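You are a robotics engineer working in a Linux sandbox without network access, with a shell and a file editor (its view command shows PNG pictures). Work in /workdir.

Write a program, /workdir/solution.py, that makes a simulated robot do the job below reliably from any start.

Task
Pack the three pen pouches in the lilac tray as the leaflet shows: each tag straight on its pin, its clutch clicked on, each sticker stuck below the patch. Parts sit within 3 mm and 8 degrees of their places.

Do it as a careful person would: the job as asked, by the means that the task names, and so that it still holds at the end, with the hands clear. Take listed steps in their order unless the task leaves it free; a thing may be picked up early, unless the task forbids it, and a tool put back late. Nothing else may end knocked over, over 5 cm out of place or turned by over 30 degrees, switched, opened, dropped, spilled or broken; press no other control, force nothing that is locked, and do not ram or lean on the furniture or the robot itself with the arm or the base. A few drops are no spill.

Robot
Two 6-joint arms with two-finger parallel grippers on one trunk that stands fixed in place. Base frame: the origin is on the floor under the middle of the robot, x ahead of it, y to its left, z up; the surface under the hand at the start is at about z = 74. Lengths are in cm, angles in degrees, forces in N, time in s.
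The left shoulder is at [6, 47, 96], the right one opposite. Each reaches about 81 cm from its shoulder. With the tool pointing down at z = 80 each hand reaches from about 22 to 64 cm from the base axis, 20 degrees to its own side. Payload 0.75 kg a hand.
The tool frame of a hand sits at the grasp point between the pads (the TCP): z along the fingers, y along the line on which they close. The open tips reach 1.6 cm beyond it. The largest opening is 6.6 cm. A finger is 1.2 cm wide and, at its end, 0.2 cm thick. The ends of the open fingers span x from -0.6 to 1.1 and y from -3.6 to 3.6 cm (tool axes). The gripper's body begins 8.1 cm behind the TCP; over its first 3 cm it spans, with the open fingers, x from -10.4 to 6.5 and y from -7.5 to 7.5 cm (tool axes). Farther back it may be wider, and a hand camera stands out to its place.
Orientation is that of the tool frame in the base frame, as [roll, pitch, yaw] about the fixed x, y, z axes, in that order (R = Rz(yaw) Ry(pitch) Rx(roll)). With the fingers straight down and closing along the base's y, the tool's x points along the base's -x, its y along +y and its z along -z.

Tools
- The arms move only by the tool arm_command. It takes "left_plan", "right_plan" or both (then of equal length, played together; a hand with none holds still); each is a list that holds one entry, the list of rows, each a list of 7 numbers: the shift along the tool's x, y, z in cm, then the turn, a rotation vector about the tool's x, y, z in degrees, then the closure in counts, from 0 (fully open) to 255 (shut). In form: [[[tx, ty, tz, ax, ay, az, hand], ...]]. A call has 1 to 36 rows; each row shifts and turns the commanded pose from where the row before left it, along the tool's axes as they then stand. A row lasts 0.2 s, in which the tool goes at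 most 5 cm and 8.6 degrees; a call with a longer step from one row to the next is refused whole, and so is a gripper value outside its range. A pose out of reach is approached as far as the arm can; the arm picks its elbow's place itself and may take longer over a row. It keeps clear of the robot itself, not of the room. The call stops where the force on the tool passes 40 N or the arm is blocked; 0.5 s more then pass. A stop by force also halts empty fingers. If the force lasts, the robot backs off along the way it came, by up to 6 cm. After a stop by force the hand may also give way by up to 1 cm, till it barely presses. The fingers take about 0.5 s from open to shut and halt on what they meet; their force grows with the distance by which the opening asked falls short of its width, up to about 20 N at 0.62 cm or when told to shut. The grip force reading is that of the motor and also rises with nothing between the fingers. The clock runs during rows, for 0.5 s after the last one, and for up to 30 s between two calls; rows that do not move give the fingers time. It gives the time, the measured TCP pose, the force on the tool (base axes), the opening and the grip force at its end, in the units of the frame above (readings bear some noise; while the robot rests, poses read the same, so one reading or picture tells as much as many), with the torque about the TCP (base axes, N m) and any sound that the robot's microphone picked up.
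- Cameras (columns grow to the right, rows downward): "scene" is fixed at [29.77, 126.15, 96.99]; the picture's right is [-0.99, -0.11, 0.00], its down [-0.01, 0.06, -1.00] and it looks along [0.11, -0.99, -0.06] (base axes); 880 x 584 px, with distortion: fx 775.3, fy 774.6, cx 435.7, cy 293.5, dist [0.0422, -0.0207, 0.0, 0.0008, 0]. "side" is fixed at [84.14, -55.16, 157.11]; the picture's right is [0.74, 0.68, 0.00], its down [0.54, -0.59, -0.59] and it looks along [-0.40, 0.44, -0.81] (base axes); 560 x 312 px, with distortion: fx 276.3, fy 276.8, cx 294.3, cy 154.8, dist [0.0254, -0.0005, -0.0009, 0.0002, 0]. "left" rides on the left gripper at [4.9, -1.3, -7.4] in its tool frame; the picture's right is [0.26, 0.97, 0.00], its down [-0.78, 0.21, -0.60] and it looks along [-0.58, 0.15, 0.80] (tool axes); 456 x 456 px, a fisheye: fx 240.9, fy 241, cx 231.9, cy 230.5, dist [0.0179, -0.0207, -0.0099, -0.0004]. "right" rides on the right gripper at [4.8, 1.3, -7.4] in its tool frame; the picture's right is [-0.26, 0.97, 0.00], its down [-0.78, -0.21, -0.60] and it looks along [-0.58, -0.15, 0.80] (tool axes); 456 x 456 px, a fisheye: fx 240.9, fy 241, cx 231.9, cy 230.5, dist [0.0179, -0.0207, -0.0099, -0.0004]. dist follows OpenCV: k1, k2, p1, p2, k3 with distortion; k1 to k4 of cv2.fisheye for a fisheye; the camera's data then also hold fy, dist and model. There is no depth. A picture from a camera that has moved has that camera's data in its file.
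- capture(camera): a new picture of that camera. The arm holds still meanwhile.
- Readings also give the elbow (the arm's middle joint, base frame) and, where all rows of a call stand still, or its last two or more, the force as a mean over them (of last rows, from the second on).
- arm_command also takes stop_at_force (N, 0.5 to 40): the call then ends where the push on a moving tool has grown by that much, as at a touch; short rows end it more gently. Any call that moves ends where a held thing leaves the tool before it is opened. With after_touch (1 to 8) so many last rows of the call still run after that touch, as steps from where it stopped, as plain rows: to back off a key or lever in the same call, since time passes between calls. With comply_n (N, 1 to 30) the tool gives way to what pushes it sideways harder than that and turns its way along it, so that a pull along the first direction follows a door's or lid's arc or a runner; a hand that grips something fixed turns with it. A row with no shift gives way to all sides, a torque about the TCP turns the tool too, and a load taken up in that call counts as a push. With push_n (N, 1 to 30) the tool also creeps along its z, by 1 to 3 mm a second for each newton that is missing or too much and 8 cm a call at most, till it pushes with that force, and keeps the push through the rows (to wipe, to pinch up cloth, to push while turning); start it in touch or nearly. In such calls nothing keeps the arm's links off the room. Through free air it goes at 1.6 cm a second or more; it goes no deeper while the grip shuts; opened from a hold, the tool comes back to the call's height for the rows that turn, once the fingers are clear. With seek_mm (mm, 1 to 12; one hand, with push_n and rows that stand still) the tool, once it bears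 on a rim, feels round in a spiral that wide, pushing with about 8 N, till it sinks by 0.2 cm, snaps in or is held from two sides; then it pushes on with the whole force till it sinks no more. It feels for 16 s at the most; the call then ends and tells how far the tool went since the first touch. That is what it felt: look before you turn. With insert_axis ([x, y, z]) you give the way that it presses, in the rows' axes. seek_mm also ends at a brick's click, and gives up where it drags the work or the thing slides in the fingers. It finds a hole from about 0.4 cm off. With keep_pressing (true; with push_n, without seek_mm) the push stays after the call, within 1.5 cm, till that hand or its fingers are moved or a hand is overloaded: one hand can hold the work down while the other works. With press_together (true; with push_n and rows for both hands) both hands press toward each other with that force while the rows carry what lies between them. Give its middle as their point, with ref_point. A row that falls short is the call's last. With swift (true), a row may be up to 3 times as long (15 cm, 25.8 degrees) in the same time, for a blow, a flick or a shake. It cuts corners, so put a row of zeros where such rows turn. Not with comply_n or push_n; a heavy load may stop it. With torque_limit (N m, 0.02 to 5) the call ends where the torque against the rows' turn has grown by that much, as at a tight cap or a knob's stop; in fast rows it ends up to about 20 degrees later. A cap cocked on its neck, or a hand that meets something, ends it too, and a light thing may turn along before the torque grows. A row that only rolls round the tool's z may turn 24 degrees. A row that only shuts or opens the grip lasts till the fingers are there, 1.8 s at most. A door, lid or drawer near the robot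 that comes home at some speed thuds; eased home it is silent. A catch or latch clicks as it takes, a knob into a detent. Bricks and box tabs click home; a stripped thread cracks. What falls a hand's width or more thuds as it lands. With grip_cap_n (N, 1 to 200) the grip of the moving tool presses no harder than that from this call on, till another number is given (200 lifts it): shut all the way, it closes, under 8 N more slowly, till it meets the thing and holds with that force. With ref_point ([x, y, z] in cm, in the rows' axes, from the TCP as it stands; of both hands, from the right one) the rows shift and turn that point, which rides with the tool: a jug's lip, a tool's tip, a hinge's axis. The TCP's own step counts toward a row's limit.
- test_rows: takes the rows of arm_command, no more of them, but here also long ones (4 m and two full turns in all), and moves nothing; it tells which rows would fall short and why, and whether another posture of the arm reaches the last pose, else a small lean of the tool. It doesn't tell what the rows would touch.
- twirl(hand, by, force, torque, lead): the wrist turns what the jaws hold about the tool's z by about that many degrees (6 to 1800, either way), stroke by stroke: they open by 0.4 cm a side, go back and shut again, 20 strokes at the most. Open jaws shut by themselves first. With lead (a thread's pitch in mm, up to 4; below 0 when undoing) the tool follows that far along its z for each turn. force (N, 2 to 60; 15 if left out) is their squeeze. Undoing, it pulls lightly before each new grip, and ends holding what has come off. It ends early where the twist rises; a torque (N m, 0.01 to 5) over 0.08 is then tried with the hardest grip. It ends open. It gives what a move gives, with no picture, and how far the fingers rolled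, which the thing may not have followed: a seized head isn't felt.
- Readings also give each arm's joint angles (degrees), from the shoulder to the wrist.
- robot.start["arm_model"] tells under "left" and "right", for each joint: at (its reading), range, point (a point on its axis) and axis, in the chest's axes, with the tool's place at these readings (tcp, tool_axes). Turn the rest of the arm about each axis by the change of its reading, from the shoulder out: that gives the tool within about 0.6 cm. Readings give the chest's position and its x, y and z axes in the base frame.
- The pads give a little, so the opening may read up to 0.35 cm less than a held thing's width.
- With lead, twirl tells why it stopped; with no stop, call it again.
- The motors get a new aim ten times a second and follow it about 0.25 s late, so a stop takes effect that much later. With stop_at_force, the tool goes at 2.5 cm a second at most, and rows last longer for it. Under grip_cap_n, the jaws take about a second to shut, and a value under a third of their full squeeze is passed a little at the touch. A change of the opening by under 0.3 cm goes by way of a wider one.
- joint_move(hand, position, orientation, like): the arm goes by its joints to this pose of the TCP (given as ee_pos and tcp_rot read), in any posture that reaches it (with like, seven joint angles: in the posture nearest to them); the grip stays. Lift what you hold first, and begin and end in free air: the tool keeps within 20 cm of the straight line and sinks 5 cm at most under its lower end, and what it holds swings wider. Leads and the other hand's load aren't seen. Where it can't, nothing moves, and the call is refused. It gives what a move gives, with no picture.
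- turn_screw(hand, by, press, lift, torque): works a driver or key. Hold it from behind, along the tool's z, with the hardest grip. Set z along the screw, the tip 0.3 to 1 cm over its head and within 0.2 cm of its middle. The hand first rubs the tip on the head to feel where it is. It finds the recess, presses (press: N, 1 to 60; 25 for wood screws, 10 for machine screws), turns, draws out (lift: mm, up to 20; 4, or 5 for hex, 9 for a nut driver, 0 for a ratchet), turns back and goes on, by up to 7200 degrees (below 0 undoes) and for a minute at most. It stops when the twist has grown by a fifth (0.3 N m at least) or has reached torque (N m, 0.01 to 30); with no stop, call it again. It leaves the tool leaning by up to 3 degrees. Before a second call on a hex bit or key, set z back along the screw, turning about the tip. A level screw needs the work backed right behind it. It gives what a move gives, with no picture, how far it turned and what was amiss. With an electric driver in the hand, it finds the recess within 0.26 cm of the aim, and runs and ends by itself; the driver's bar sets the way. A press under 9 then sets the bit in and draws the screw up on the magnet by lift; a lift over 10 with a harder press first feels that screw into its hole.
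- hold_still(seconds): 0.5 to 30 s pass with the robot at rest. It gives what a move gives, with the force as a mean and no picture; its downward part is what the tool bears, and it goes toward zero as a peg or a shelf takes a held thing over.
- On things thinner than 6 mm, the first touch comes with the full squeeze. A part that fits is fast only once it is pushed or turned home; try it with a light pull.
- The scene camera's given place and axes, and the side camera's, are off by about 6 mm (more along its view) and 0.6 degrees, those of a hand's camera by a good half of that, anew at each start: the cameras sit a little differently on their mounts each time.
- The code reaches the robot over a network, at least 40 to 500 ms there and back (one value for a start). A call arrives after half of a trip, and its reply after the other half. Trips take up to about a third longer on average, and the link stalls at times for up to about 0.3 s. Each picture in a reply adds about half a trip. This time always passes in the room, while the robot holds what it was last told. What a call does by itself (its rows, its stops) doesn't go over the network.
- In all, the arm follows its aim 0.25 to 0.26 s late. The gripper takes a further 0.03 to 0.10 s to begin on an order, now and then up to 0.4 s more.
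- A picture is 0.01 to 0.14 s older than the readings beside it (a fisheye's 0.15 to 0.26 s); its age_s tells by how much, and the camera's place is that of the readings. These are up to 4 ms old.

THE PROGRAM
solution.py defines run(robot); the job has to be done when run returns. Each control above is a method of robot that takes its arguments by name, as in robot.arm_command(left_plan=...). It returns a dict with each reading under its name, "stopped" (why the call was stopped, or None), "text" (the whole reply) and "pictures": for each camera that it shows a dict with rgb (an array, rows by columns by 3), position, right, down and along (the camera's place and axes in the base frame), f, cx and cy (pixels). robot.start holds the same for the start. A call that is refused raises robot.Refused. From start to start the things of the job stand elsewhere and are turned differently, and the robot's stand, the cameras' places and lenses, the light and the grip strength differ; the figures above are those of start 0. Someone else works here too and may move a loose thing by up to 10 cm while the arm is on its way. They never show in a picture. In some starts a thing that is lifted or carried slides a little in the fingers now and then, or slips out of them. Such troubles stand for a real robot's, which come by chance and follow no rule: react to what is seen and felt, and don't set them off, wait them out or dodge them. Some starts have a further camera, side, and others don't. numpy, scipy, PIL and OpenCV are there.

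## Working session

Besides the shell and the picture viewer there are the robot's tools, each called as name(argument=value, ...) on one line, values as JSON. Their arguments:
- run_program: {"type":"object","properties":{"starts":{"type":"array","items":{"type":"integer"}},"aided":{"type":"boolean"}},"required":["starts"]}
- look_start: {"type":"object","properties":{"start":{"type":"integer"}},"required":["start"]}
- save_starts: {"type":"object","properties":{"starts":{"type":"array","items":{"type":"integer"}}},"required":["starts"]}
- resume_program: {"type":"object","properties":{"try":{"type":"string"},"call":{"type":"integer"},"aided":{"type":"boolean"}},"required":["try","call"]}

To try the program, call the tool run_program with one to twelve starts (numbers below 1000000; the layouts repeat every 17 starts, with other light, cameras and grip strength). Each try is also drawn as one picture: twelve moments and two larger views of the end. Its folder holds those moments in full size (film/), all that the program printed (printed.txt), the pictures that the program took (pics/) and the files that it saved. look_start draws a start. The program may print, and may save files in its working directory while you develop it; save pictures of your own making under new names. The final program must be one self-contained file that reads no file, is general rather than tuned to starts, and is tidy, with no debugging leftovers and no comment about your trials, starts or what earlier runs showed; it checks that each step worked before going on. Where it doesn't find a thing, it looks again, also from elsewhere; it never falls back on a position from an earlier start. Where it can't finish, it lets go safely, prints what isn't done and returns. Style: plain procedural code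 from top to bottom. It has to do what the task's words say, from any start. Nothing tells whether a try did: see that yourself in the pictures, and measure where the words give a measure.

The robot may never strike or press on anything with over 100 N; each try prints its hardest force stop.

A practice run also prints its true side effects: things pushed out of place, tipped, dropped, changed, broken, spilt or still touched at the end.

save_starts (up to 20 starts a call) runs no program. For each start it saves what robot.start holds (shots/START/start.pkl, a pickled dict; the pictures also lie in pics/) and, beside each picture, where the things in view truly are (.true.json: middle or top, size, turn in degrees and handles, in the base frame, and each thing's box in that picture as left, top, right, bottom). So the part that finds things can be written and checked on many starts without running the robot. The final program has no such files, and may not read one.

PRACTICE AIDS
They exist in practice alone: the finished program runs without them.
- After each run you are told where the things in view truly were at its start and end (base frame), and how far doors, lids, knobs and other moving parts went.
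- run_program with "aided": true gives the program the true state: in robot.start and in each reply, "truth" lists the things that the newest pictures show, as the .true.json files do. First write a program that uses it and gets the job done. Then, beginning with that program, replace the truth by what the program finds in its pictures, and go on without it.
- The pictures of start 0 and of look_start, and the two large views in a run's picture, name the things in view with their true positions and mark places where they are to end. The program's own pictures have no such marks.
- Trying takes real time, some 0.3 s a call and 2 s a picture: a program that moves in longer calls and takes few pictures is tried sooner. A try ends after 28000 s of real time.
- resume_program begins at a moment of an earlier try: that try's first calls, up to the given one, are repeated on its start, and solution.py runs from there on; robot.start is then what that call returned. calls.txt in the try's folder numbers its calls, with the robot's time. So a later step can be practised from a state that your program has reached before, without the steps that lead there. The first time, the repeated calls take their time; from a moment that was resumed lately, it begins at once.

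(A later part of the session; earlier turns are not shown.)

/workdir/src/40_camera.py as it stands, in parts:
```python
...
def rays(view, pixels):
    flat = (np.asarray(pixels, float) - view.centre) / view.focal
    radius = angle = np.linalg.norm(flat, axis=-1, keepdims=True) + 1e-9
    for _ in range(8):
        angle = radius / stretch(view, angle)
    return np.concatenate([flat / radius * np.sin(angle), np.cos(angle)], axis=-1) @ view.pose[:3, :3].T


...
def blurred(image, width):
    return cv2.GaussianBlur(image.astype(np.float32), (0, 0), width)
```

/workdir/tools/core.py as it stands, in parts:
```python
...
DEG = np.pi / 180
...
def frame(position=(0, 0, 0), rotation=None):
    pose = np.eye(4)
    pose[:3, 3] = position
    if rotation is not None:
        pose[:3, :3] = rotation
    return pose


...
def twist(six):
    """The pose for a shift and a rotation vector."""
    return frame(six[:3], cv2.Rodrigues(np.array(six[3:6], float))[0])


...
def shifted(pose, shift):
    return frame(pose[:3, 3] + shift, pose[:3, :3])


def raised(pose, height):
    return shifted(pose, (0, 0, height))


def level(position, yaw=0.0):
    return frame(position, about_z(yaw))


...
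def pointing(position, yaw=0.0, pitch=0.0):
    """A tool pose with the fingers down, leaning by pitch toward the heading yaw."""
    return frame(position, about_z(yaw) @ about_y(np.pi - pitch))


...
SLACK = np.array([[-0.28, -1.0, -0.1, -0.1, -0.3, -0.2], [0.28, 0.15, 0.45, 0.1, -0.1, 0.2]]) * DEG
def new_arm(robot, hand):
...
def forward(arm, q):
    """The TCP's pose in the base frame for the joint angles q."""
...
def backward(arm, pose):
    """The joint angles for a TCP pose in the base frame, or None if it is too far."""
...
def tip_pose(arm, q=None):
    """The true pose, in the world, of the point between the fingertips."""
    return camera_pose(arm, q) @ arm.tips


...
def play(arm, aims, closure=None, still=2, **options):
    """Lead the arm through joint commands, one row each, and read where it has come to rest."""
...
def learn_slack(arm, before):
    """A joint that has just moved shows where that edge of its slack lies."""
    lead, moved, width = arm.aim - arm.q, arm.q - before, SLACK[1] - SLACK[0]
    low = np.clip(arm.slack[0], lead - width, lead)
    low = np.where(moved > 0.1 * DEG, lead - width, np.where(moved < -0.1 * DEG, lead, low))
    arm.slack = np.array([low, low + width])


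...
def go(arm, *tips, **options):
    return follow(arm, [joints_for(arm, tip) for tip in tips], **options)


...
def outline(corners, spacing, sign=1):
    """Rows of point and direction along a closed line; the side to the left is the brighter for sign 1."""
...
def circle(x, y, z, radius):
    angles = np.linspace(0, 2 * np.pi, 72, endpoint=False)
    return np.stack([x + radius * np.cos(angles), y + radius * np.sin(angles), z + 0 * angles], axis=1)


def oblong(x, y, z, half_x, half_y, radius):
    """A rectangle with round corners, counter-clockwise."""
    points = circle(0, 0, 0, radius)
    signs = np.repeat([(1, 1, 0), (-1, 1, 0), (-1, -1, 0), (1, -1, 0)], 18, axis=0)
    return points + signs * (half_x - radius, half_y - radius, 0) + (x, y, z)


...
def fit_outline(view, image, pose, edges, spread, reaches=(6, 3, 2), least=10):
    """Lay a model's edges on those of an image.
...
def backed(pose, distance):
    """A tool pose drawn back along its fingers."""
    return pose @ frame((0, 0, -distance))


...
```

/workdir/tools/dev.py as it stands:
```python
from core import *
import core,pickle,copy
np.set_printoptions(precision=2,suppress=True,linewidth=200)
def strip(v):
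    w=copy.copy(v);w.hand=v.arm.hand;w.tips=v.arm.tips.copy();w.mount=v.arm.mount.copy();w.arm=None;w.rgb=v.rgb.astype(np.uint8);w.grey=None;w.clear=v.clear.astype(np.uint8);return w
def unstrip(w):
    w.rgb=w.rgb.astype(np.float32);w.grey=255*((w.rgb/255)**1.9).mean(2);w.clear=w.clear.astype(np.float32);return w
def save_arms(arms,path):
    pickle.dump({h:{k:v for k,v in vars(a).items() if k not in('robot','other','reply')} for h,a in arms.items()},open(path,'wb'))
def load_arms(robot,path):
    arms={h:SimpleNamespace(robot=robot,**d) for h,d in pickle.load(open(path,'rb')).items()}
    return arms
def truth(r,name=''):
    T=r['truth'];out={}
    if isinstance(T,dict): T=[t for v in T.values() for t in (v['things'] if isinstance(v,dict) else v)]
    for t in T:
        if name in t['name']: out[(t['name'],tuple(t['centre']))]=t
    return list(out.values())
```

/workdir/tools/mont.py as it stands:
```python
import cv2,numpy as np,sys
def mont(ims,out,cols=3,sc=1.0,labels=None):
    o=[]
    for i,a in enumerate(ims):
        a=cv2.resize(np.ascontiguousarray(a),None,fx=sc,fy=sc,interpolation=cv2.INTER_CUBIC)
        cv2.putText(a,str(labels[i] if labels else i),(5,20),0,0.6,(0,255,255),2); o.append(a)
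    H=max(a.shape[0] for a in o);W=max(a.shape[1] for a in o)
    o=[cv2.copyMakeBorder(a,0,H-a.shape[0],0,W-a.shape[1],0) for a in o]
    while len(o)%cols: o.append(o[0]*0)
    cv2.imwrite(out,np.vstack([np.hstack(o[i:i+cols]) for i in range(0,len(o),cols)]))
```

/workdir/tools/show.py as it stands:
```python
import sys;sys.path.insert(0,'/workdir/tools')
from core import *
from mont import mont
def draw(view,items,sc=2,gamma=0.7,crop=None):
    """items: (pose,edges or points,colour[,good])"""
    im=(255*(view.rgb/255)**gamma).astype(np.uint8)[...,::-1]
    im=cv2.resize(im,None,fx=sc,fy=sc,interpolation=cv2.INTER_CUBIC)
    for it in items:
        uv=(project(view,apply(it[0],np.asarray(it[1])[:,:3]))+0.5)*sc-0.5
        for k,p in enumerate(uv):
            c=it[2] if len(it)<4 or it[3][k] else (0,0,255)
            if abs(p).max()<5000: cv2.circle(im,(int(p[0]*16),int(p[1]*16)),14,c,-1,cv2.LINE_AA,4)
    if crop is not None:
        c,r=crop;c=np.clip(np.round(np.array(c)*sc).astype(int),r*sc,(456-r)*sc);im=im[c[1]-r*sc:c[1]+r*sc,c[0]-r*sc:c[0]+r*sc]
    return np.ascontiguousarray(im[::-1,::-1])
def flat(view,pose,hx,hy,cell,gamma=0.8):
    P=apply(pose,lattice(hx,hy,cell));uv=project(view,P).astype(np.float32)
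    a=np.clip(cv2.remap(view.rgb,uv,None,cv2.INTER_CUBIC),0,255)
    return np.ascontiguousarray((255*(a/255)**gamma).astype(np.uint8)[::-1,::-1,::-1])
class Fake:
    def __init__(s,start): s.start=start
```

View /workdir/v/a.png

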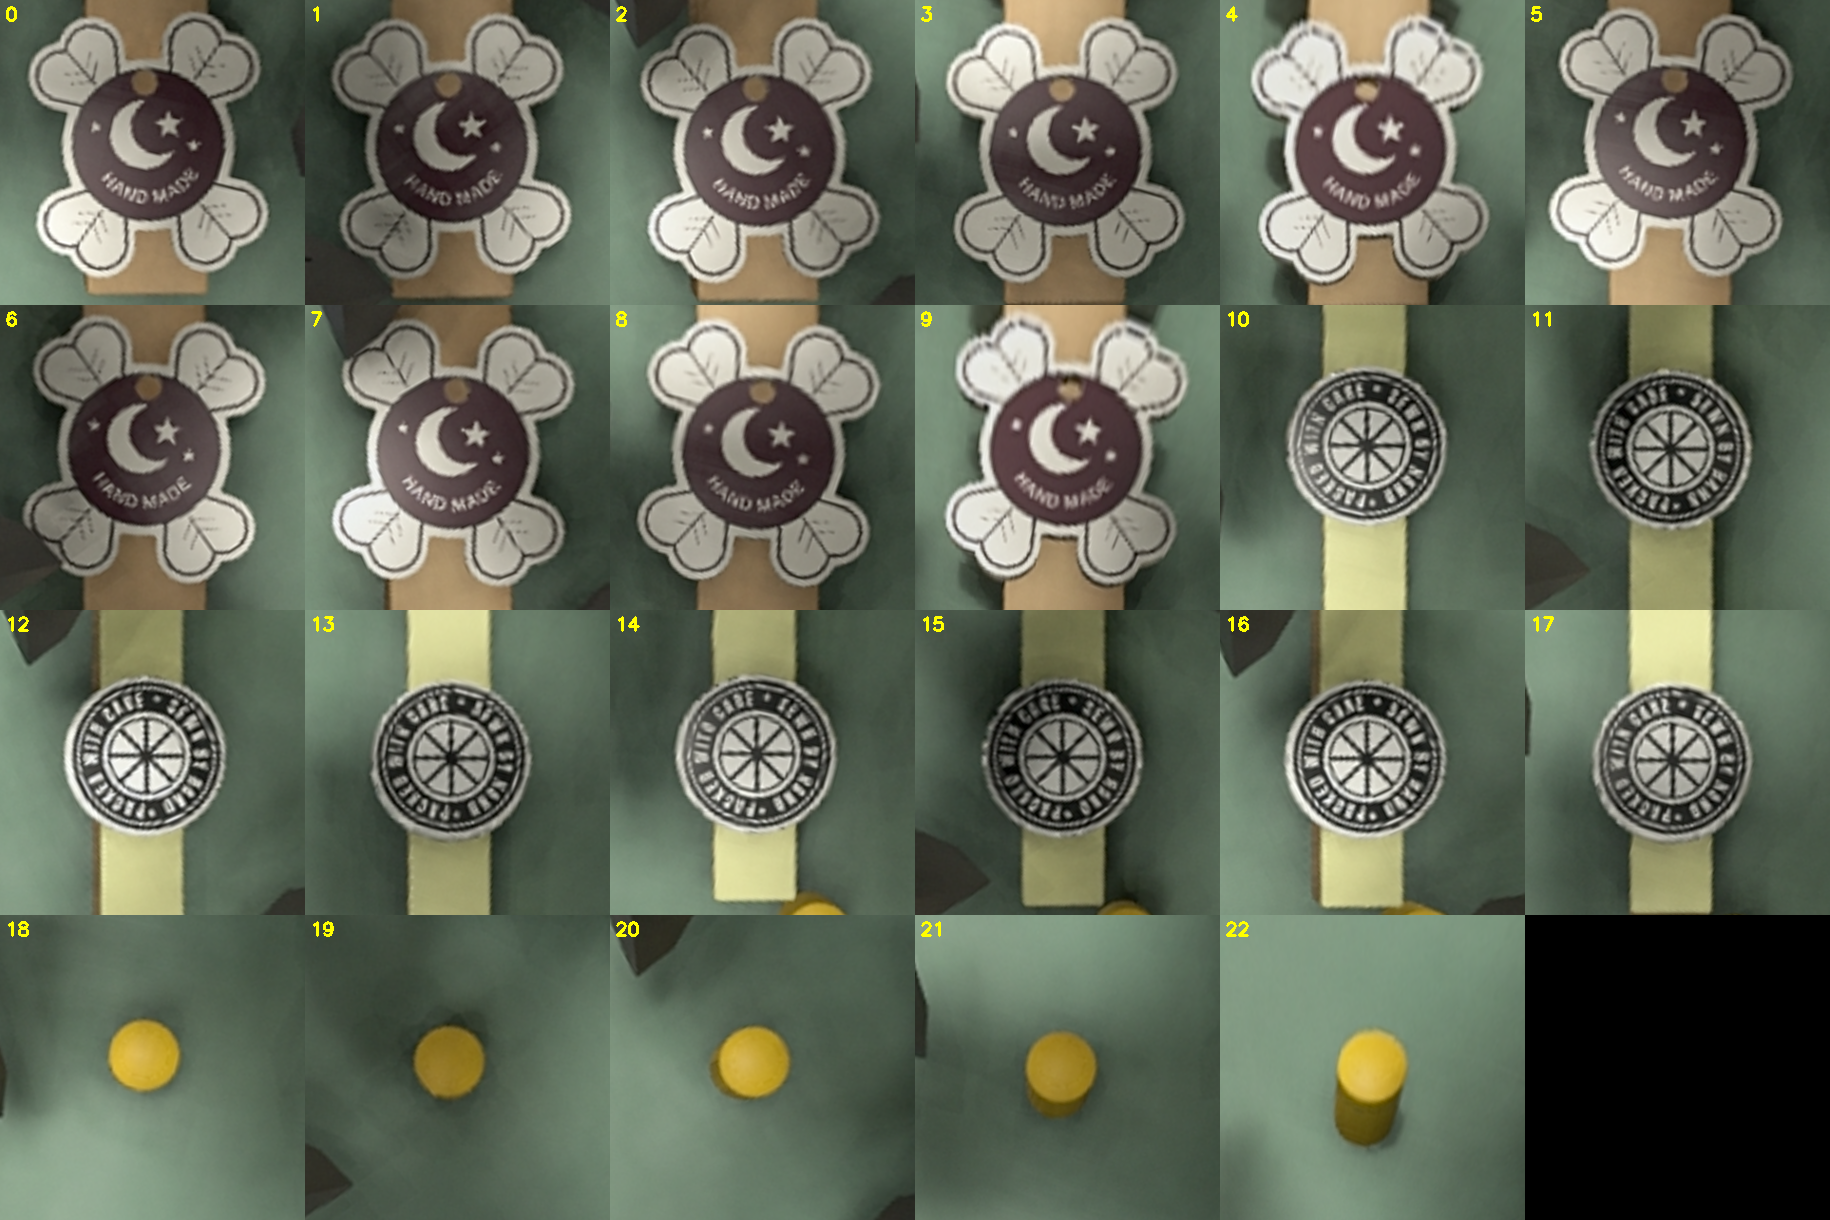

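```bash
cd /workdir && cat > tools/t8.py <<'E'
from show import *; from dev import *
L=pickle.load(open(f'runs/011_start0/log.pkl','rb'));o=[]
for name,ed in(('tag',outline(circle(0,0,0,1.6),0.12,-1)),('sticker',outline(circle(0,0,0,0.8),0.1,1))):
    A=[]
    for k,(n,v,p) in enumerate(L):
        if n!=name or k in(4,9): continue
        v=unstrip(v);yaw=0 if name=='sticker' else (3 if k<5 else -4)*DEG
        f=fit_outline(v,v.grey,level(p,yaw),ed,[.3,.3,0,0,0,0],(5,3,2));a=flat(v,f.pose,3,3,0.01,0.8).astype(np.float32)
        if A:
            W=np.eye(2,3,dtype=np.float32);g=lambda a:blurred(a.mean(2),2)-blurred(a.mean(2),15)
            _,W=cv2.findTransformECC(g(A[0]),g(a),W,cv2.MOTION_EUCLIDEAN,(3,50,1e-5),cv2.circle(np.zeros((601,601),np.uint8),(300,300),280 if name=='tag' else 160,255,-1),1);print(k,W[0,1]/DEG,f.share)
            a=cv2.warpAffine(a,W,(601,601),flags=cv2.INTER_CUBIC|cv2.WARP_INVERSE_MAP)
        A.append(a)
    a=np.mean(A,0).clip(0,255).astype(np.uint8);cv2.imwrite(f'v/{name}.png',a);a=cv2.resize(a,None,fx=1.5,fy=1.5)
    for k in np.arange(-3,3.1,0.5):
        for j in np.arange(-3,3.1,0.5): cv2.circle(a,(int(450+150*k),int(450+150*j)),2,(0,0,255) if k%1 or j%1 else (255,0,0),-1)
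    o.append(a)
mont(o,'v/a.png',2,1)
E
python3 tools/t8.py
```

```text
1 -0.037247263 0.9404761904761905
2 -0.011726304 1.0
3 -0.07984842 0.9523809523809523
5 -0.0081383 0.6666666666666666
6 -0.020253818 0.8333333333333334
7 0.0017487496 0.9761904761904762
8 -0.10741199 0.9642857142857143
11 -0.018461427 0.62
12 -0.012417987 0.56
13 -0.022266336 0.6
14 0.032917324 0.54
15 0.004263986 0.64
16 4.4712467 0.54
17 -0.06748664 0.52
```

View /workdir/v/a.png

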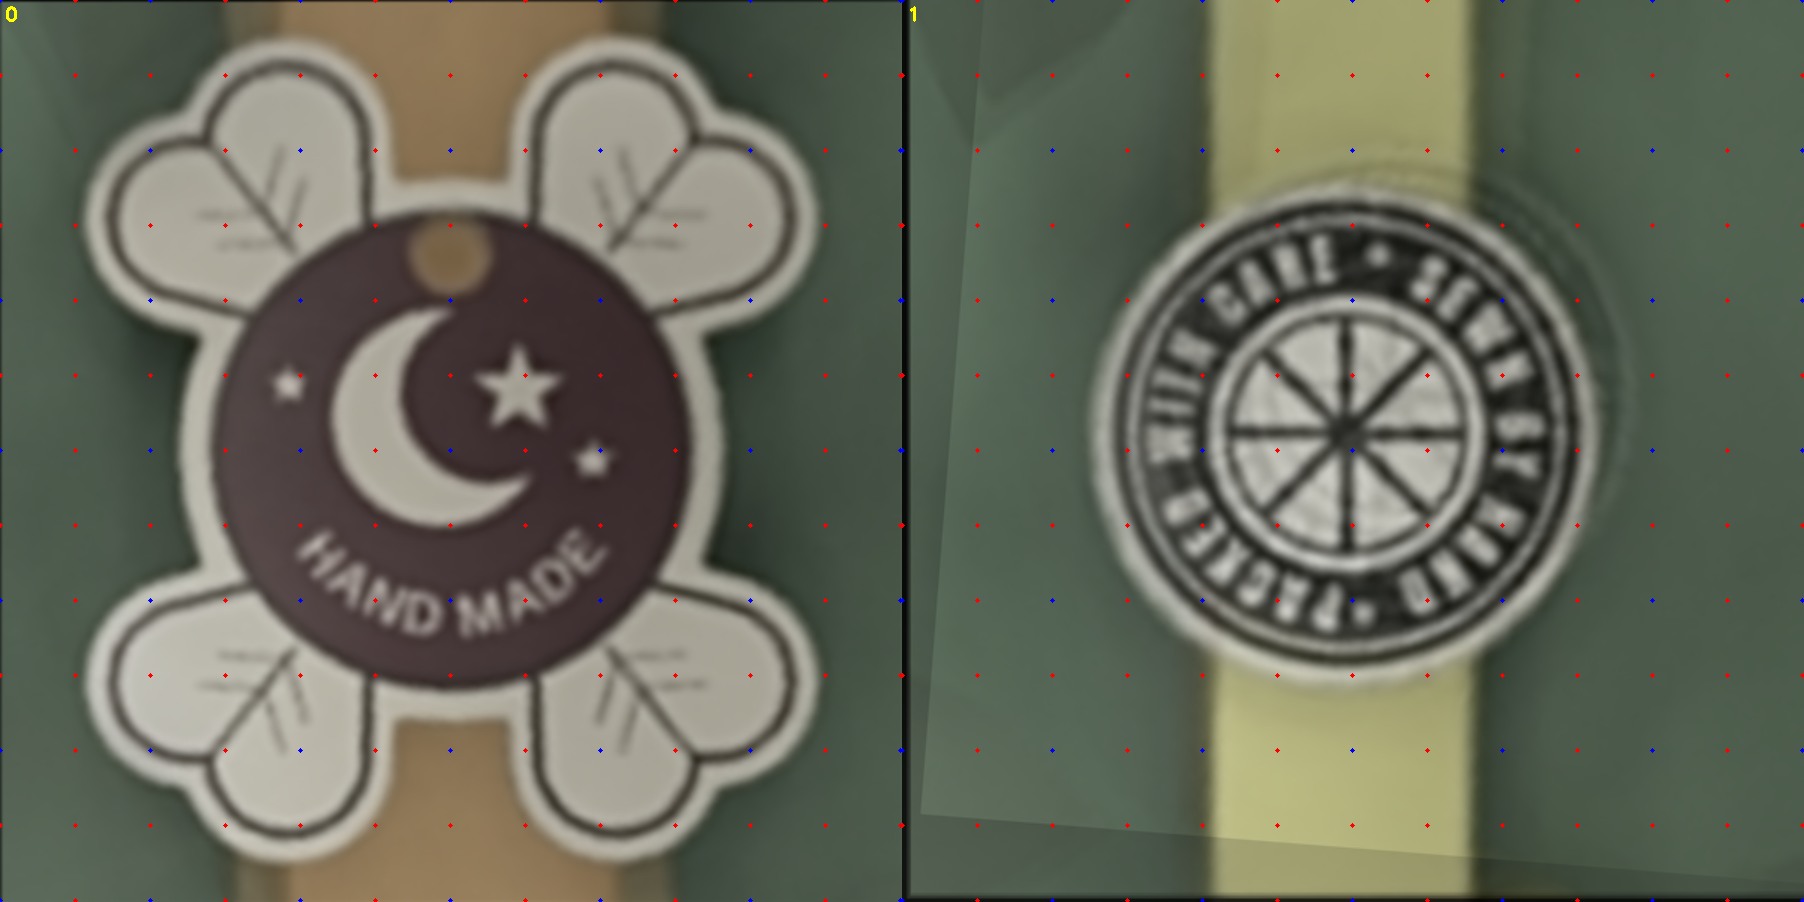

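View /workdir/v/b.png

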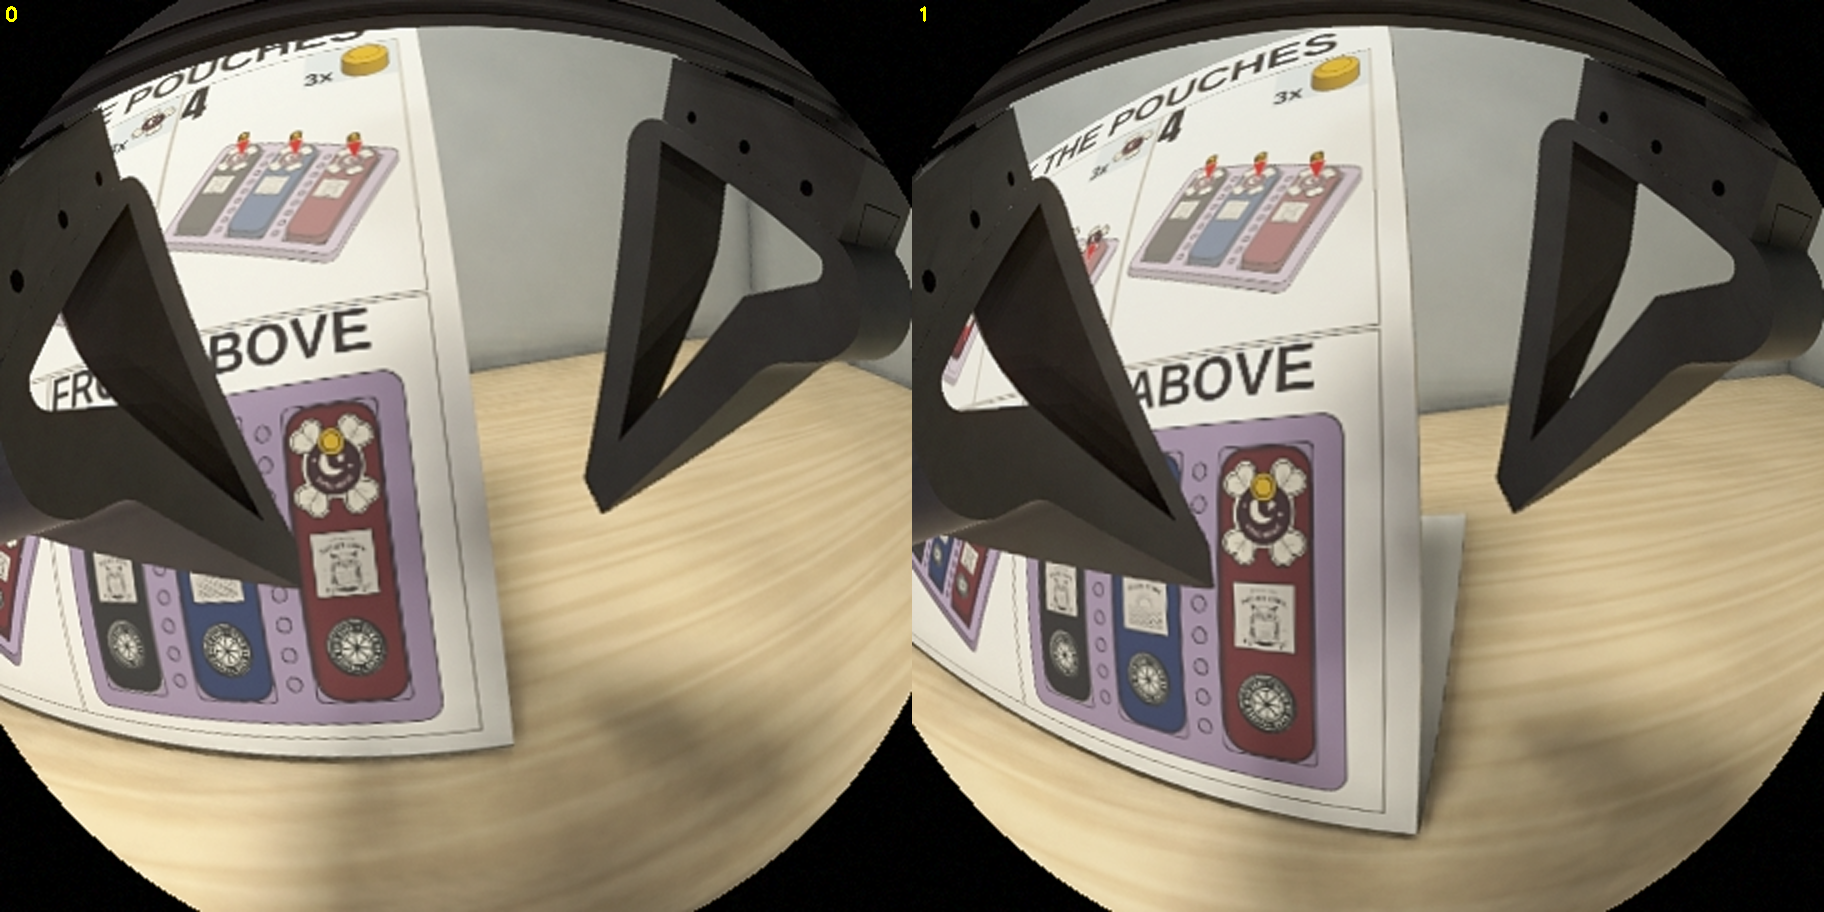

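```bash
cd /workdir && cat > tools/t9.py <<'E'
from show import *; from dev import *
L=pickle.load(open(f'runs/011_start0/log.pkl','rb'));V=[unstrip(v) for n,v,p in L if n=='leaflet']
o=[]
# picture 1 of the montage (2x, rotated 180): patch corners of the red pouch, and the middles of two stickers
pts=np.array([[1233-912,583],[1293-912,587],[1291-912,655],[1233-912,645],[1266-912,704],[1149-912,678],[1066-912,650],[1264-912,487]],float)
uv=455-((pts+0.5)/2-0.5)
M=np.array([[1.35,-6.25,0],[1.35,-9.75,0],[-2.15,-9.75,0],[-2.15,-6.25,0],[-5,-8,0],[-5,0,0],[-5,8,0],[6.2,-8,0]])
v=V[1];d=rays(v,uv)@v.pose[:3,:3];ok,r,t=cv2.solvePnP(M,d[:,:2]/d[:,2:],np.eye(3),None,flags=cv2.SOLVEPNP_IPPE)
T=v.pose@twist(np.r_[t.ravel(),r.ravel()])
E=np.vstack([outline(oblong(0,0,0,9.8,12.3,1.2),0.5,-1)]+[outline(oblong(-0.4,y,0,1.75,1.75,0.01),0.3) for y in(-8,0,8)])
f=fit_outline(v,v.grey,T,E,[2,2,2,.2,.2,.2],(6,4,2,2));print(f.share,f.pose)
# scale so that the plane is the same in all views
best=[]
for s in np.arange(0.3,0.7,0.005):
    P=frame(v.pose[:3,3]+(f.pose[:3,3]-v.pose[:3,3])*s,f.pose[:3,:3]);w=V[0]
    best.append((fit_outline(w,w.grey,P,E*[s,s,s,1,1,1],[.02,.02,.02,.001,.001,.001],(3,2)).share,s,P))
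sh,s,P=max(best,key=lambda b:b[0]);print(sh,s,P)
for w in V:
    g=fit_outline(w,w.grey,P,E*[s,s,s,1,1,1],[.5,.5,.5,.05,.05,.05],(4,2,2));print(g.share)
    a=flat(w,g.pose@frame((0,-6*s,0)),10.5*s,7*s,0.025*s,0.7)
    for x in range(-10,11): cv2.line(a,(520,420-40*x),(560,420-40*x),(0,0,255))
    for x,r in((6.2,0.75),(4.9,1.6),(-5.2,1.7)): cv2.circle(a,(360,int(420-40*x)),int(r*40),(0,255,0))
    cv2.rectangle(a,(360-104,420-330),(360+104,420+330),(0,255,0));cv2.rectangle(a,(360-70,436-70),(360+70,436+70),(0,255,0))
    o.append(a)
mont(o,'v/a.png',3,1)
E
python3 tools/t9.py
```

```text
0.8931623931623932 [[ 0.5   0.2  -0.84 33.55]
 [-0.1   0.98  0.17  1.7 ]
 [ 0.86 -0.    0.51 -2.99]
 [ 0.    0.    0.    1.  ]]
0.9205607476635514 0.5550000000000002 [[ 0.5   0.2  -0.84 24.51]
 [-0.1   0.98  0.17 -5.26]
 [ 0.86 -0.    0.51  3.32]
 [ 0.    0.    0.    1.  ]]
0.8930232558139535
0.8931623931623932
0.87
```

View /workdir/v/a.png

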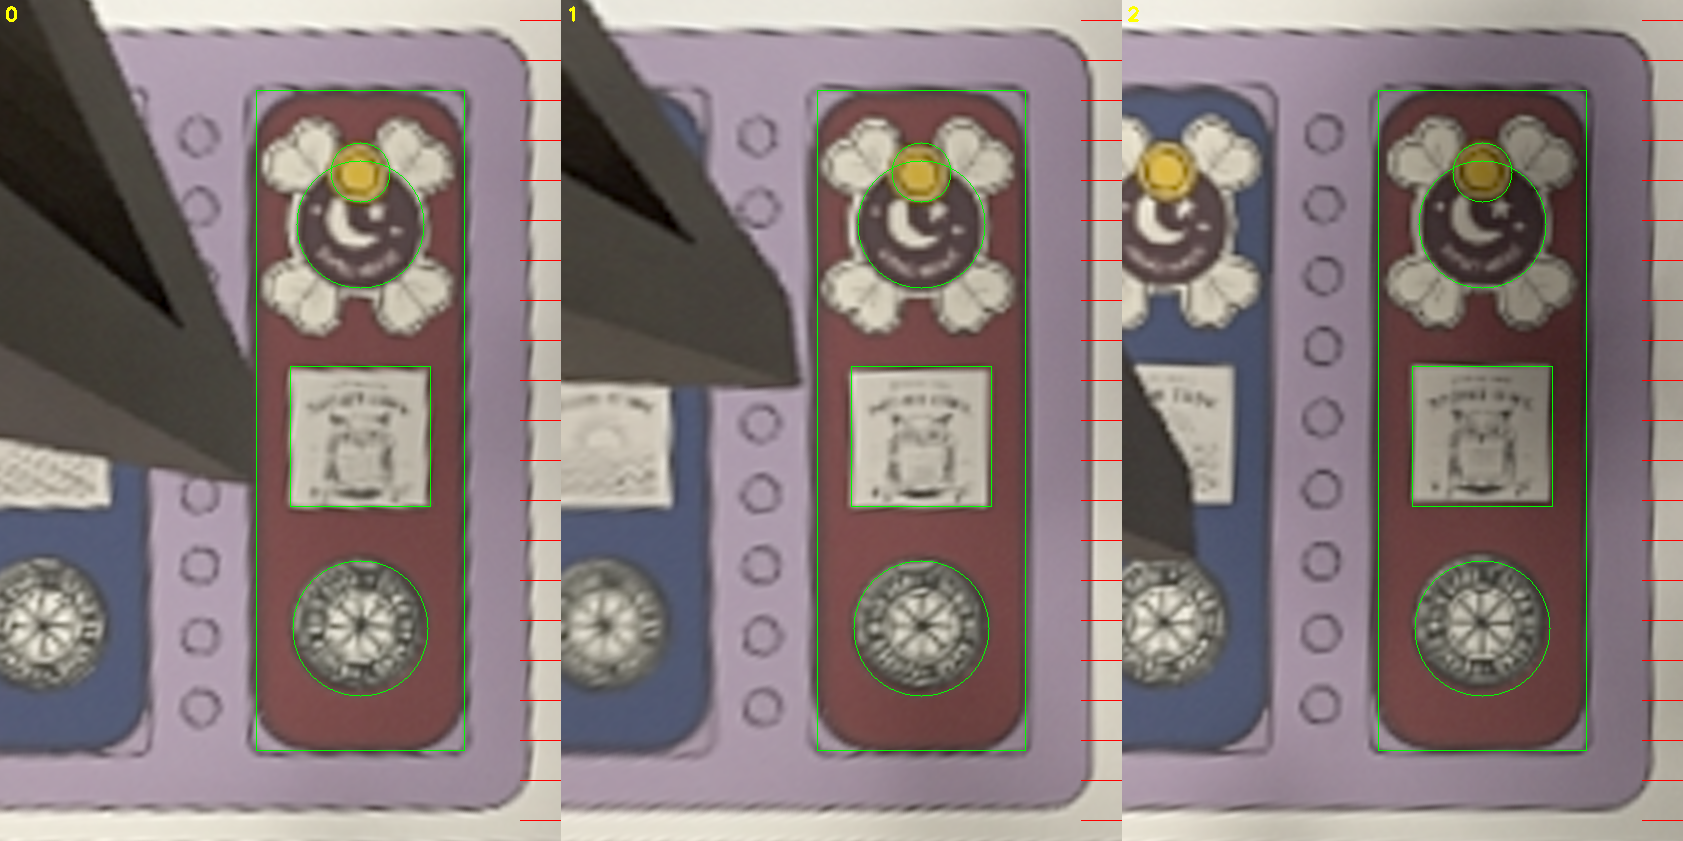

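```bash
cd /workdir
tail -1 runs/011_start0/calls.txt
cat > solution.py <<'E'
import sys;sys.path.insert(0,'/workdir/tools')
from dev import *
def settle(arm,goal,tol,mode,gain,inner,log,n=12):
    for it in range(n):
        tip=tip_pose(arm)[:3,3];miss=goal-tip
        if np.hypot(*miss[:2])<tol[0] and abs(miss[2])<tol[1]: return it
        J=np.array([tip_pose(arm,arm.q+d)[:3,3]-tip for d in np.eye(6)[:3]*1e-4]).T/1e-4
        dq=np.linalg.solve(J,miss);lead=(arm.aim-arm.q)[:3];mid=arm.slack.mean(0)[:3];half=inner*(SLACK[1]-SLACK[0])[:3]/2
        big=abs(dq)*np.linalg.norm(J,axis=0)>0.02
        step=(np.where(dq>0,np.maximum(lead,mid+half),np.minimum(lead,mid-half))-lead+gain*dq)*big
        aim=arm.aim+np.r_[step,0,0,0]
        if mode=='cart':
            c=forward(arm,arm.aim);w=backed(forward(arm,aim),arm.wrist)[:3,3]-backed(c,arm.wrist)[:3,3];aim=backward(arm,shifted(c,w))
        before=arm.q;a0=arm.aim;play(arm,[a0+(aim-a0)*k/2 for k in(1,2)]);learn_slack(arm,before);log.append((before,a0,aim,arm.q,miss))
    return n
def run(robot):
    rng=np.random.default_rng(0);log=[]
    for h,spots in(('right',[((50,-8,82),0,20),((38,-40,80),0,0)]),('left',[((59,8,82),0,35)])):
        a=new_arm(robot,h)
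        for p,yaw,pitch in spots:
          for mode,gain,inner in(('joint',0.7,0.6),('cart',0.7,0.6),('cart',0.8,0)):
            out=[]
            for k in range(5):
                G=pointing(p+rng.normal(size=3)*0.5,yaw*DEG,pitch*DEG);g=G[:3,3];lg=[]
                go(a,raised(G,4),raised(G,1.2))
                n1=settle(a,g+(0,0,1),(0.1,0.3),mode,gain,inner,lg);g=g+rng.normal(size=3)*0.08
                n2=settle(a,g+(0,0,0.2),(0.04,0.1),mode,gain,inner,lg);e0=(tip_pose(a)[:3,3]-g)*10
                c=forward(a,a.aim);play(a,[backward(a,raised(c,-0.2*i)) for i in(1,2,3)]);e1=(tip_pose(a)[:3,3]-g)*10
                out.append('%d+%d (%.1f %.1f %.1f)>(%.1f %.1f %.1f)'%(n1,n2,*e0,*e1));log.append((h,p,mode,lg))
            print(h,p,mode,inner,' | '.join(out))
        go(a,pointing((30,-40*a.side,100)))
    pickle.dump(log,open('log.pkl','wb'))
E
```

```text
167 310.8 s arm_command
```

run_program(starts=[7], aided=true)

```text
start 7: the program ran to its end; ended at 1041 s after 634 calls; force stops 0; side effects: none; picture: runs/012_start7/film.png
truly, at the start (base frame, cm): black pen pouch middle [42.1, 19.0, 77.0], turned -88.0 degrees; small hang tag middle [35.9, -26.5, 76.2], turned -87.0 degrees; domed sticker middle [35.9, -41.1, 76.3], turned -90.0 degrees; blue pen pouch middle [42.5, 10.5, 77.0], turned -91.0 degrees; small hang tag middle [42.5, -26.5, 76.2], turned -94.0 degrees; domed sticker middle [42.5, -41.1, 76.3], turned -90.0 degrees; red pen pouch middle [46.1, 40.5, 76.1], turned -88.0 degrees; small hang tag middle [49.1, -26.5, 76.2], turned -88.0 degrees; domed sticker middle [49.1, -41.1, 76.3], turned -90.0 degrees; pin clutch middle [63.4, -45.3, 74.6], turned -66.0 degrees; pin clutch middle [57.6, -29.7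, 74.6], turned -91.0 degrees; pin clutch middle [29.7, -27.2, 74.6], turned -85.0 degrees; lilac packing tray middle [43.3, -7.5, 75.7], turned -90.0 degrees; green work board middle [42.5, -7.5, 75.0], turned -90.0 degrees
truly, at the end (base frame, cm): black pen pouch middle [42.1, 19.0, 77.0], turned -88.0 degrees; small hang tag middle [35.9, -26.5, 76.2], turned -87.0 degrees; domed sticker middle [35.9, -41.1, 76.3], turned -90.0 degrees; blue pen pouch middle [42.5, 10.5, 77.0], turned -91.0 degrees; small hang tag middle [42.5, -26.5, 76.2], turned -94.0 degrees; domed sticker middle [42.5, -41.1, 76.3], turned -90.0 degrees; red pen pouch middle [46.1, 40.5, 76.1], turned -88.0 degrees; small hang tag middle [49.1, -26.5, 76.2], turned -88.0 degrees; domed sticker middle [49.1, -41.1, 76.3], turned -90.0 degrees; pin clutch middle [63.4, -45.3, 74.6], turned -66.0 degrees; pin clutch middle [57.6, -29.7, 74.6], turned -91.0 degrees; pin clutch middle [29.7, -27.2, 74.6], turned -85.0 degrees; green work board middle [42.5, -7.5, 75.0], turned -90.0 degrees; lilac packing tray middle [43.3, -7.5, 75.7], turned -90.0 degrees
right (50, -8, 82) joint 0.6 1+12 (-0.2 -1.0 2.6)>(1.6 1.6 3.4) | 3+12 (-0.2 0.1 2.4)>(0.6 1.8 1.8) | 2+11 (-0.3 -0.0 2.0)>(0.1 0.9 -1.9) | 2+2 (-0.2 0.1 1.6)>(0.8 1.0 -2.8) | 2+12 (-1.7 -0.2 1.6)>(0.2 2.0 3.3)
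right (50, -8, 82) cart 0.6 1+12 (0.4 -0.3 3.3)>(1.6 1.3 3.4) | 6+10 (-0.1 -0.0 2.0)>(-0.0 0.2 0.6) | 0+12 (-0.5 0.1 0.2)>(-0.3 0.5 -1.3) | 8+12 (-0.5 -0.1 0.9)>(1.6 2.6 0.4) | 0+8 (0.0 0.3 1.3)>(-0.1 0.5 -0.7)
right (50, -8, 82) cart 0 0+12 (0.4 1.2 1.5)>(-0.2 1.3 -2.4) | 0+12 (-2.5 -3.7 -1.7)>(-1.2 -1.7 -0.7) | 7+12 (1.5 1.0 2.8)>(1.5 1.0 0.2) | 6+12 (0.6 0.3 4.3)>(2.2 2.0 4.0) | 3+12 (1.1 0.7 2.6)>(2.4 1.8 2.9)
right (38, -40, 80) joint 0.6 3+3 (-0.3 0.2 2.4)>(2.9 1.2 1.9) | 1+2 (-0.1 0.3 2.4)>(1.5 0.6 -3.1) | 2+5 (0.2 0.0 1.3)>(2.8 0.4 1.0) | 6+5 (0.0 -0.0 2.2)>(3.5 0.9 2.1) | 1+6 (-0.1 0.2 1.9)>(1.7 1.2 -0.4)
right (38, -40, 80) cart 0.6 3+5 (0.0 0.0 2.3)>(1.1 0.4 -2.8) | 2+3 (-0.1 -0.4 2.6)>(2.3 0.1 2.4) | 4+6 (-0.1 -0.3 2.3)>(2.6 0.5 -1.2) | 1+5 (-0.1 -0.1 2.3)>(2.1 0.4 -2.3) | 4+5 (0.1 0.0 1.8)>(1.5 0.3 1.2)
right (38, -40, 80) cart 0 1+4 (-0.0 -0.2 1.8)>(2.3 0.3 0.9) | 6+12 (-1.0 0.2 1.3)>(1.3 0.5 1.2) | 1+12 (-2.5 -0.6 1.1)>(1.6 0.4 0.8) | 4+4 (0.3 0.0 1.7)>(2.6 1.2 1.1) | 1+7 (-0.0 -0.2 1.6)>(1.3 -0.1 -0.3)
left (59, 8, 82) joint 0.6 3+12 (0.0 0.2 1.2)>(1.6 -1.2 1.9) | 3+8 (0.3 -0.2 2.2)>(1.2 -1.0 2.6) | 7+4 (0.3 -0.1 1.4)>(-0.4 0.1 -1.6) | 2+12 (0.3 -0.9 5.1)>(2.0 -2.0 6.0) | 1+12 (0.8 -0.0 4.8)>(0.9 -0.1 -1.4)
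left (59, 8, 82) cart 0.6 6+12 (-1.4 0.4 0.7)>(-0.9 -0.5 1.5) | 1+12 (0.8 0.3 2.7)>(0.9 -0.4 -1.3) | 5+12 (1.7 -1.5 5.4)>(2.2 -2.6 4.6) | 5+12 (2.6 -1.1 5.3)>(2.4 -1.0 2.3) | 6+12 (-0.8 0.5 1.7)>(1.0 -1.4 3.3)
left (59, 8, 82) cart 0 1+12 (-0.4 0.3 0.5)>(0.0 -0.5 -0.0) | 6+8 (-0.0 0.4 2.7)>(1.0 -1.2 3.8) | 2+12 (-0.7 0.3 1.6)>(0.3 -1.4 1.7) | 7+12 (1.1 0.9 5.2)>(2.1 -0.4 6.0) | 2+5 (0.2 0.1 2.7)>(0.6 -1.7 1.7)
```

```bash
cd /workdir && cat > tools/t10.py <<'E'
from show import *; from dev import *
L=pickle.load(open('runs/012_start7/log.pkl','rb'));o=[]
def scat(x,y,c,title,W=300,H=260,r=1.6):
    im=np.full((H,W,3),255,np.uint8);f=lambda a,b:(int(W/2+a/r*W/2),int(H/2-b/0.6*H/2))
    for k in np.arange(-1.5,1.6,0.5): cv2.line(im,f(k,-1),f(k,1),(220,220,220) if k else (120,120,120))
    for k in np.arange(-.6,.6,0.2): cv2.line(im,f(-2,k),f(2,k),(220,220,220))
    for a,b,cc in zip(x,y,c): cv2.circle(im,f(a,b),2,(0,0,220) if cc>1e-4 else (220,0,0) if cc<-1e-4 else (0,160,0),-1)
    return im
lab=[]
for p in((50,-8,82),(38,-40,80),(59,8,82)):
    D=np.array([s[:4] for h,pp,m,lg in L if pp==p for s in lg])/DEG
    for j in range(6): o.append(scat(D[:,2,j]-D[:,0,j],D[:,3,j]-D[:,0,j],D[:,2,j]-D[:,1,j],''));lab.append(f'j{j+1}')
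mont(o,'v/a.png',6,1,lab)
for h,p,m,lg in L[1:2]+L[12:13]:
    print(m)
    for b,a0,a1,q,miss in lg: print('miss',miss*10,'daim',(a1-a0)/DEG,'dq',(q-b)/DEG,'lead',(a1-q)/DEG)
E
python3 tools/t10.py
```

```text
joint
miss [-1.59 -0.62  0.17] daim [ 0.45 -1.1   0.3   0.    0.    0.  ] dq [ 0.04  0.    0.88 -0.01 -0.59  0.08] lead [ 0.18 -1.67  1.14 -0.6  -0.46  0.44]
miss [0.53 0.63 4.89] daim [ 0.   -0.36  0.06  0.    0.    0.  ] dq [-0.01 -0.08  0.06  0.01  0.27 -0.01] lead [ 0.2  -1.95  1.14 -0.61 -0.73  0.45]
miss [1.13 1.62 4.59] daim [ 0.02 -0.22 -0.59  0.    0.    0.  ] dq [ 0.02 -0.39 -0.21  0.1  -0.05  0.14] lead [ 0.2  -1.78  0.76 -0.71 -0.68  0.3 ]
miss [-1.03 -0.84 -8.64] daim [ 0.    1.56 -0.11  0.    0.    0.  ] dq [ 0.03  0.01  0.18 -0.23 -0.46  0.15] lead [ 0.18 -0.23  0.47 -0.48 -0.21  0.16]
miss [-1.73 -1.31 -8.01] daim [0.02 0.5  0.07 0.   0.   0.  ] dq [-0.    0.17  0.04 -0.05  0.4   0.04] lead [ 0.2   0.1   0.5  -0.43 -0.61  0.12]
miss [-0.63  0.44 -5.8 ] daim [ 0.05  0.51 -0.65  0.    0.    0.  ] dq [ 0.01  0.67 -0.51  0.    0.04 -0.02] lead [ 0.24 -0.06  0.37 -0.44 -0.65  0.14]
miss [-1.17 -0.3  -1.76] daim [0.04 0.05 0.56 0.   0.   0.  ] dq [-0.01  0.12  0.08 -0.02  0.09 -0.02] lead [ 0.29 -0.14  0.85 -0.41 -0.74  0.16]
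miss [-0.57  0.6   0.03] daim [0.06 0.   0.   0.   0.   0.  ] dq [ 0.02  0.05 -0.07  0.01  0.04  0.  ] lead [ 0.33 -0.19  0.92 -0.42 -0.78  0.16]
miss [-0.53  0.36  0.17] daim [ 0.04 -0.9   0.04  0.    0.    0.  ] dq [ 0.25 -0.    0.08 -0.23 -0.24  0.  ] lead [ 0.12 -1.08  0.88 -0.19 -0.54  0.15]
miss [ 0.41 -1.57  0.24] daim [-0.54 -0.1   0.14  0.    0.    0.  ] dq [-0.07 -0.01  0.44  0.24 -0.3   0.01] lead [-0.36 -1.17  0.58 -0.43 -0.23  0.15]
miss [ 1.48 -0.77  2.7 ] daim [-0.11 -0.19  0.    0.    0.    0.  ] dq [-0.2  -0.03  0.06  0.18  0.1   0.  ] lead [-0.27 -1.33  0.52 -0.61 -0.33  0.14]
miss [0.96 0.86 2.93] daim [ 0.   -0.14 -0.48  0.    0.    0.  ] dq [-0.01 -0.05 -0.03 -0.21  0.12 -0.01] lead [-0.26 -1.41  0.06 -0.4  -0.44  0.15]
miss [0.44 1.51 2.15] daim [ 0.49 -0.06 -0.15  0.    0.    0.  ] dq [ 0.01 -0.04 -0.45  0.01  0.22 -0.01] lead [ 0.22 -1.44  0.36 -0.41 -0.66  0.16]
miss [-0.73  0.34 -0.67] daim [0.05 0.95 0.47 0.   0.   0.  ] dq [ 0.04 -0.01  0.27  0.02 -0.55  0.05] lead [ 0.23 -0.48  0.56 -0.42 -0.11  0.11]
miss [-0.6 -0.7  0.4] daim [ 0.   -0.86  0.18  0.    0.    0.  ] dq [-0.   -0.02 -0.18  0.16  0.53 -0.12] lead [ 0.23 -1.32  0.93 -0.59 -0.64  0.23]
cart
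miss [ -3.75  -1.85 -11.2 ] daim [ 0.39  0.63  0.41 -0.29 -0.88  0.78] dq [ 0.    0.51  0.4  -0.3  -0.79  0.78] lead [ 0.34 -0.19  1.22 -0.62 -0.52  0.5 ]
miss [-4.04 -1.53 -4.49] daim [ 0.14 -0.6   0.66 -0.05 -0.01  0.17] dq [ 0.07  0.02  0.91 -0.1  -0.22  0.23] lead [ 0.42 -0.82  0.97 -0.56 -0.31  0.44]
miss [-1.03  0.79  0.8 ] daim [ 0.1  -0.11  0.09 -0.02  0.05  0.1 ] dq [ 0.23  0.    0.29 -0.01  0.01  0.2 ] lead [ 0.29 -0.93  0.77 -0.57 -0.27  0.34]
miss [1.53 0.15 2.51] daim [-0.36 -0.11 -0.42  0.19  0.41 -0.57] dq [ 0.01 -0.02 -0.01  0.02  0.3  -0.01] lead [-0.07 -1.03  0.35 -0.4  -0.16 -0.23]
miss [2.18 0.91 2.52] daim [-0.07 -0.   -0.35  0.08  0.31 -0.2 ] dq [ 0.01 -0.01 -0.02 -0.01  0.2  -0.1 ] lead [-0.15 -1.02  0.03 -0.31 -0.04 -0.33]
miss [2.53 1.38 2.43] daim [-0.07  0.33 -0.47  0.04  0.12 -0.12] dq [-0.02 -0.04 -0.59  0.08  0.36 -0.21] lead [-0.2  -0.65  0.15 -0.35 -0.29 -0.24]
miss [ 1.2   0.23 -1.11] daim [-0.06  0.24 -0.26  0.02  0.01 -0.07] dq [-0.03 -0.01 -0.05  0.03 -0.06 -0.13] lead [-0.22 -0.4  -0.07 -0.36 -0.22 -0.18]
miss [-0.29 -0.48 -8.75] daim [ 0.    0.83 -0.25 -0.1  -0.55  0.2 ] dq [-0.    0.3  -0.16 -0.01 -0.65  0.02] lead [-0.22  0.12 -0.15 -0.46 -0.12 -0.  ]
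miss [-1.83 -2.53 -7.07] daim [-0.03  0.36  0.6  -0.17 -0.93  0.3 ] dq [-0.03  0.67 -0.09 -0.01 -0.58  0.01] lead [-0.23 -0.19  0.54 -0.62 -0.47  0.29]
miss [-2.58 -3.34 -1.16] daim [-0.04 -0.94  0.8   0.04  0.12 -0.09] dq [-0.04  0.01  0.73 -0.   -0.19 -0.02] lead [-0.23 -1.14  0.61 -0.58 -0.16  0.21]
miss [-0.58 -0.88  3.05] daim [ 0.   -0.43  0.34  0.02  0.08 -0.03] dq [-0.01 -0.03  0.07 -0.03  0.01  0.01] lead [-0.22 -1.54  0.88 -0.54 -0.08  0.17]
miss [-0.46 -0.54  3.17] daim [ 0.   -0.41  0.29  0.02  0.12 -0.04] dq [-0.04 -0.15  0.32  0.04  0.18 -0.01] lead [-0.18 -1.8   0.85 -0.55 -0.15  0.14]
miss [0.64 1.21 3.65] daim [ 0.22 -0.23 -0.37  0.05  0.64  0.03] dq [ 0.02 -0.27  0.   -0.02  0.73  0.02] lead [ 0.03 -1.77  0.48 -0.48 -0.24  0.14]
miss [1.85 2.89 1.39] daim [ 0.05  0.81 -0.6  -0.05 -0.18  0.13] dq [-0.02 -0.03 -0.35 -0.02 -0.03 -0.  ] lead [ 0.1  -0.93  0.22 -0.52 -0.39  0.27]
miss [ 0.31  1.63 -0.92] daim [ 0.07  0.24 -0.3  -0.01  0.08  0.06] dq [ 0.01  0.01 -0.12  0.    0.   -0.01] lead [ 0.16 -0.69  0.04 -0.53 -0.31  0.34]
miss [-0.04  1.09 -1.57] daim [ 0.06  0.24 -0.21 -0.02 -0.01  0.08] dq [ 0.02 -0.01 -0.19 -0.02 -0.07  0.09] lead [ 0.2  -0.44  0.02 -0.53 -0.25  0.33]
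miss [-0.81  0.03 -2.86] daim [ 0.05  0.23 -0.   -0.05 -0.2   0.13] dq [-0.    0.03 -0.16 -0.05 -0.27  0.14] lead [ 0.25 -0.25  0.18 -0.53 -0.18  0.32]
miss [-2.05 -1.2  -3.71] daim [ 0.05  0.11  0.59 -0.14 -0.65  0.3 ] dq [ 0.02  0.03  0.08 -0.11 -0.66  0.25] lead [ 0.28 -0.17  0.69 -0.56 -0.18  0.37]
miss [-3.23 -2.81 -3.56] daim [ 0.03 -0.71  0.73 -0.01 -0.    0.04] dq [ 0.01  0.01  0.45 -0.01  0.04  0.02] lead [ 0.3  -0.88  0.97 -0.56 -0.22  0.39]
```

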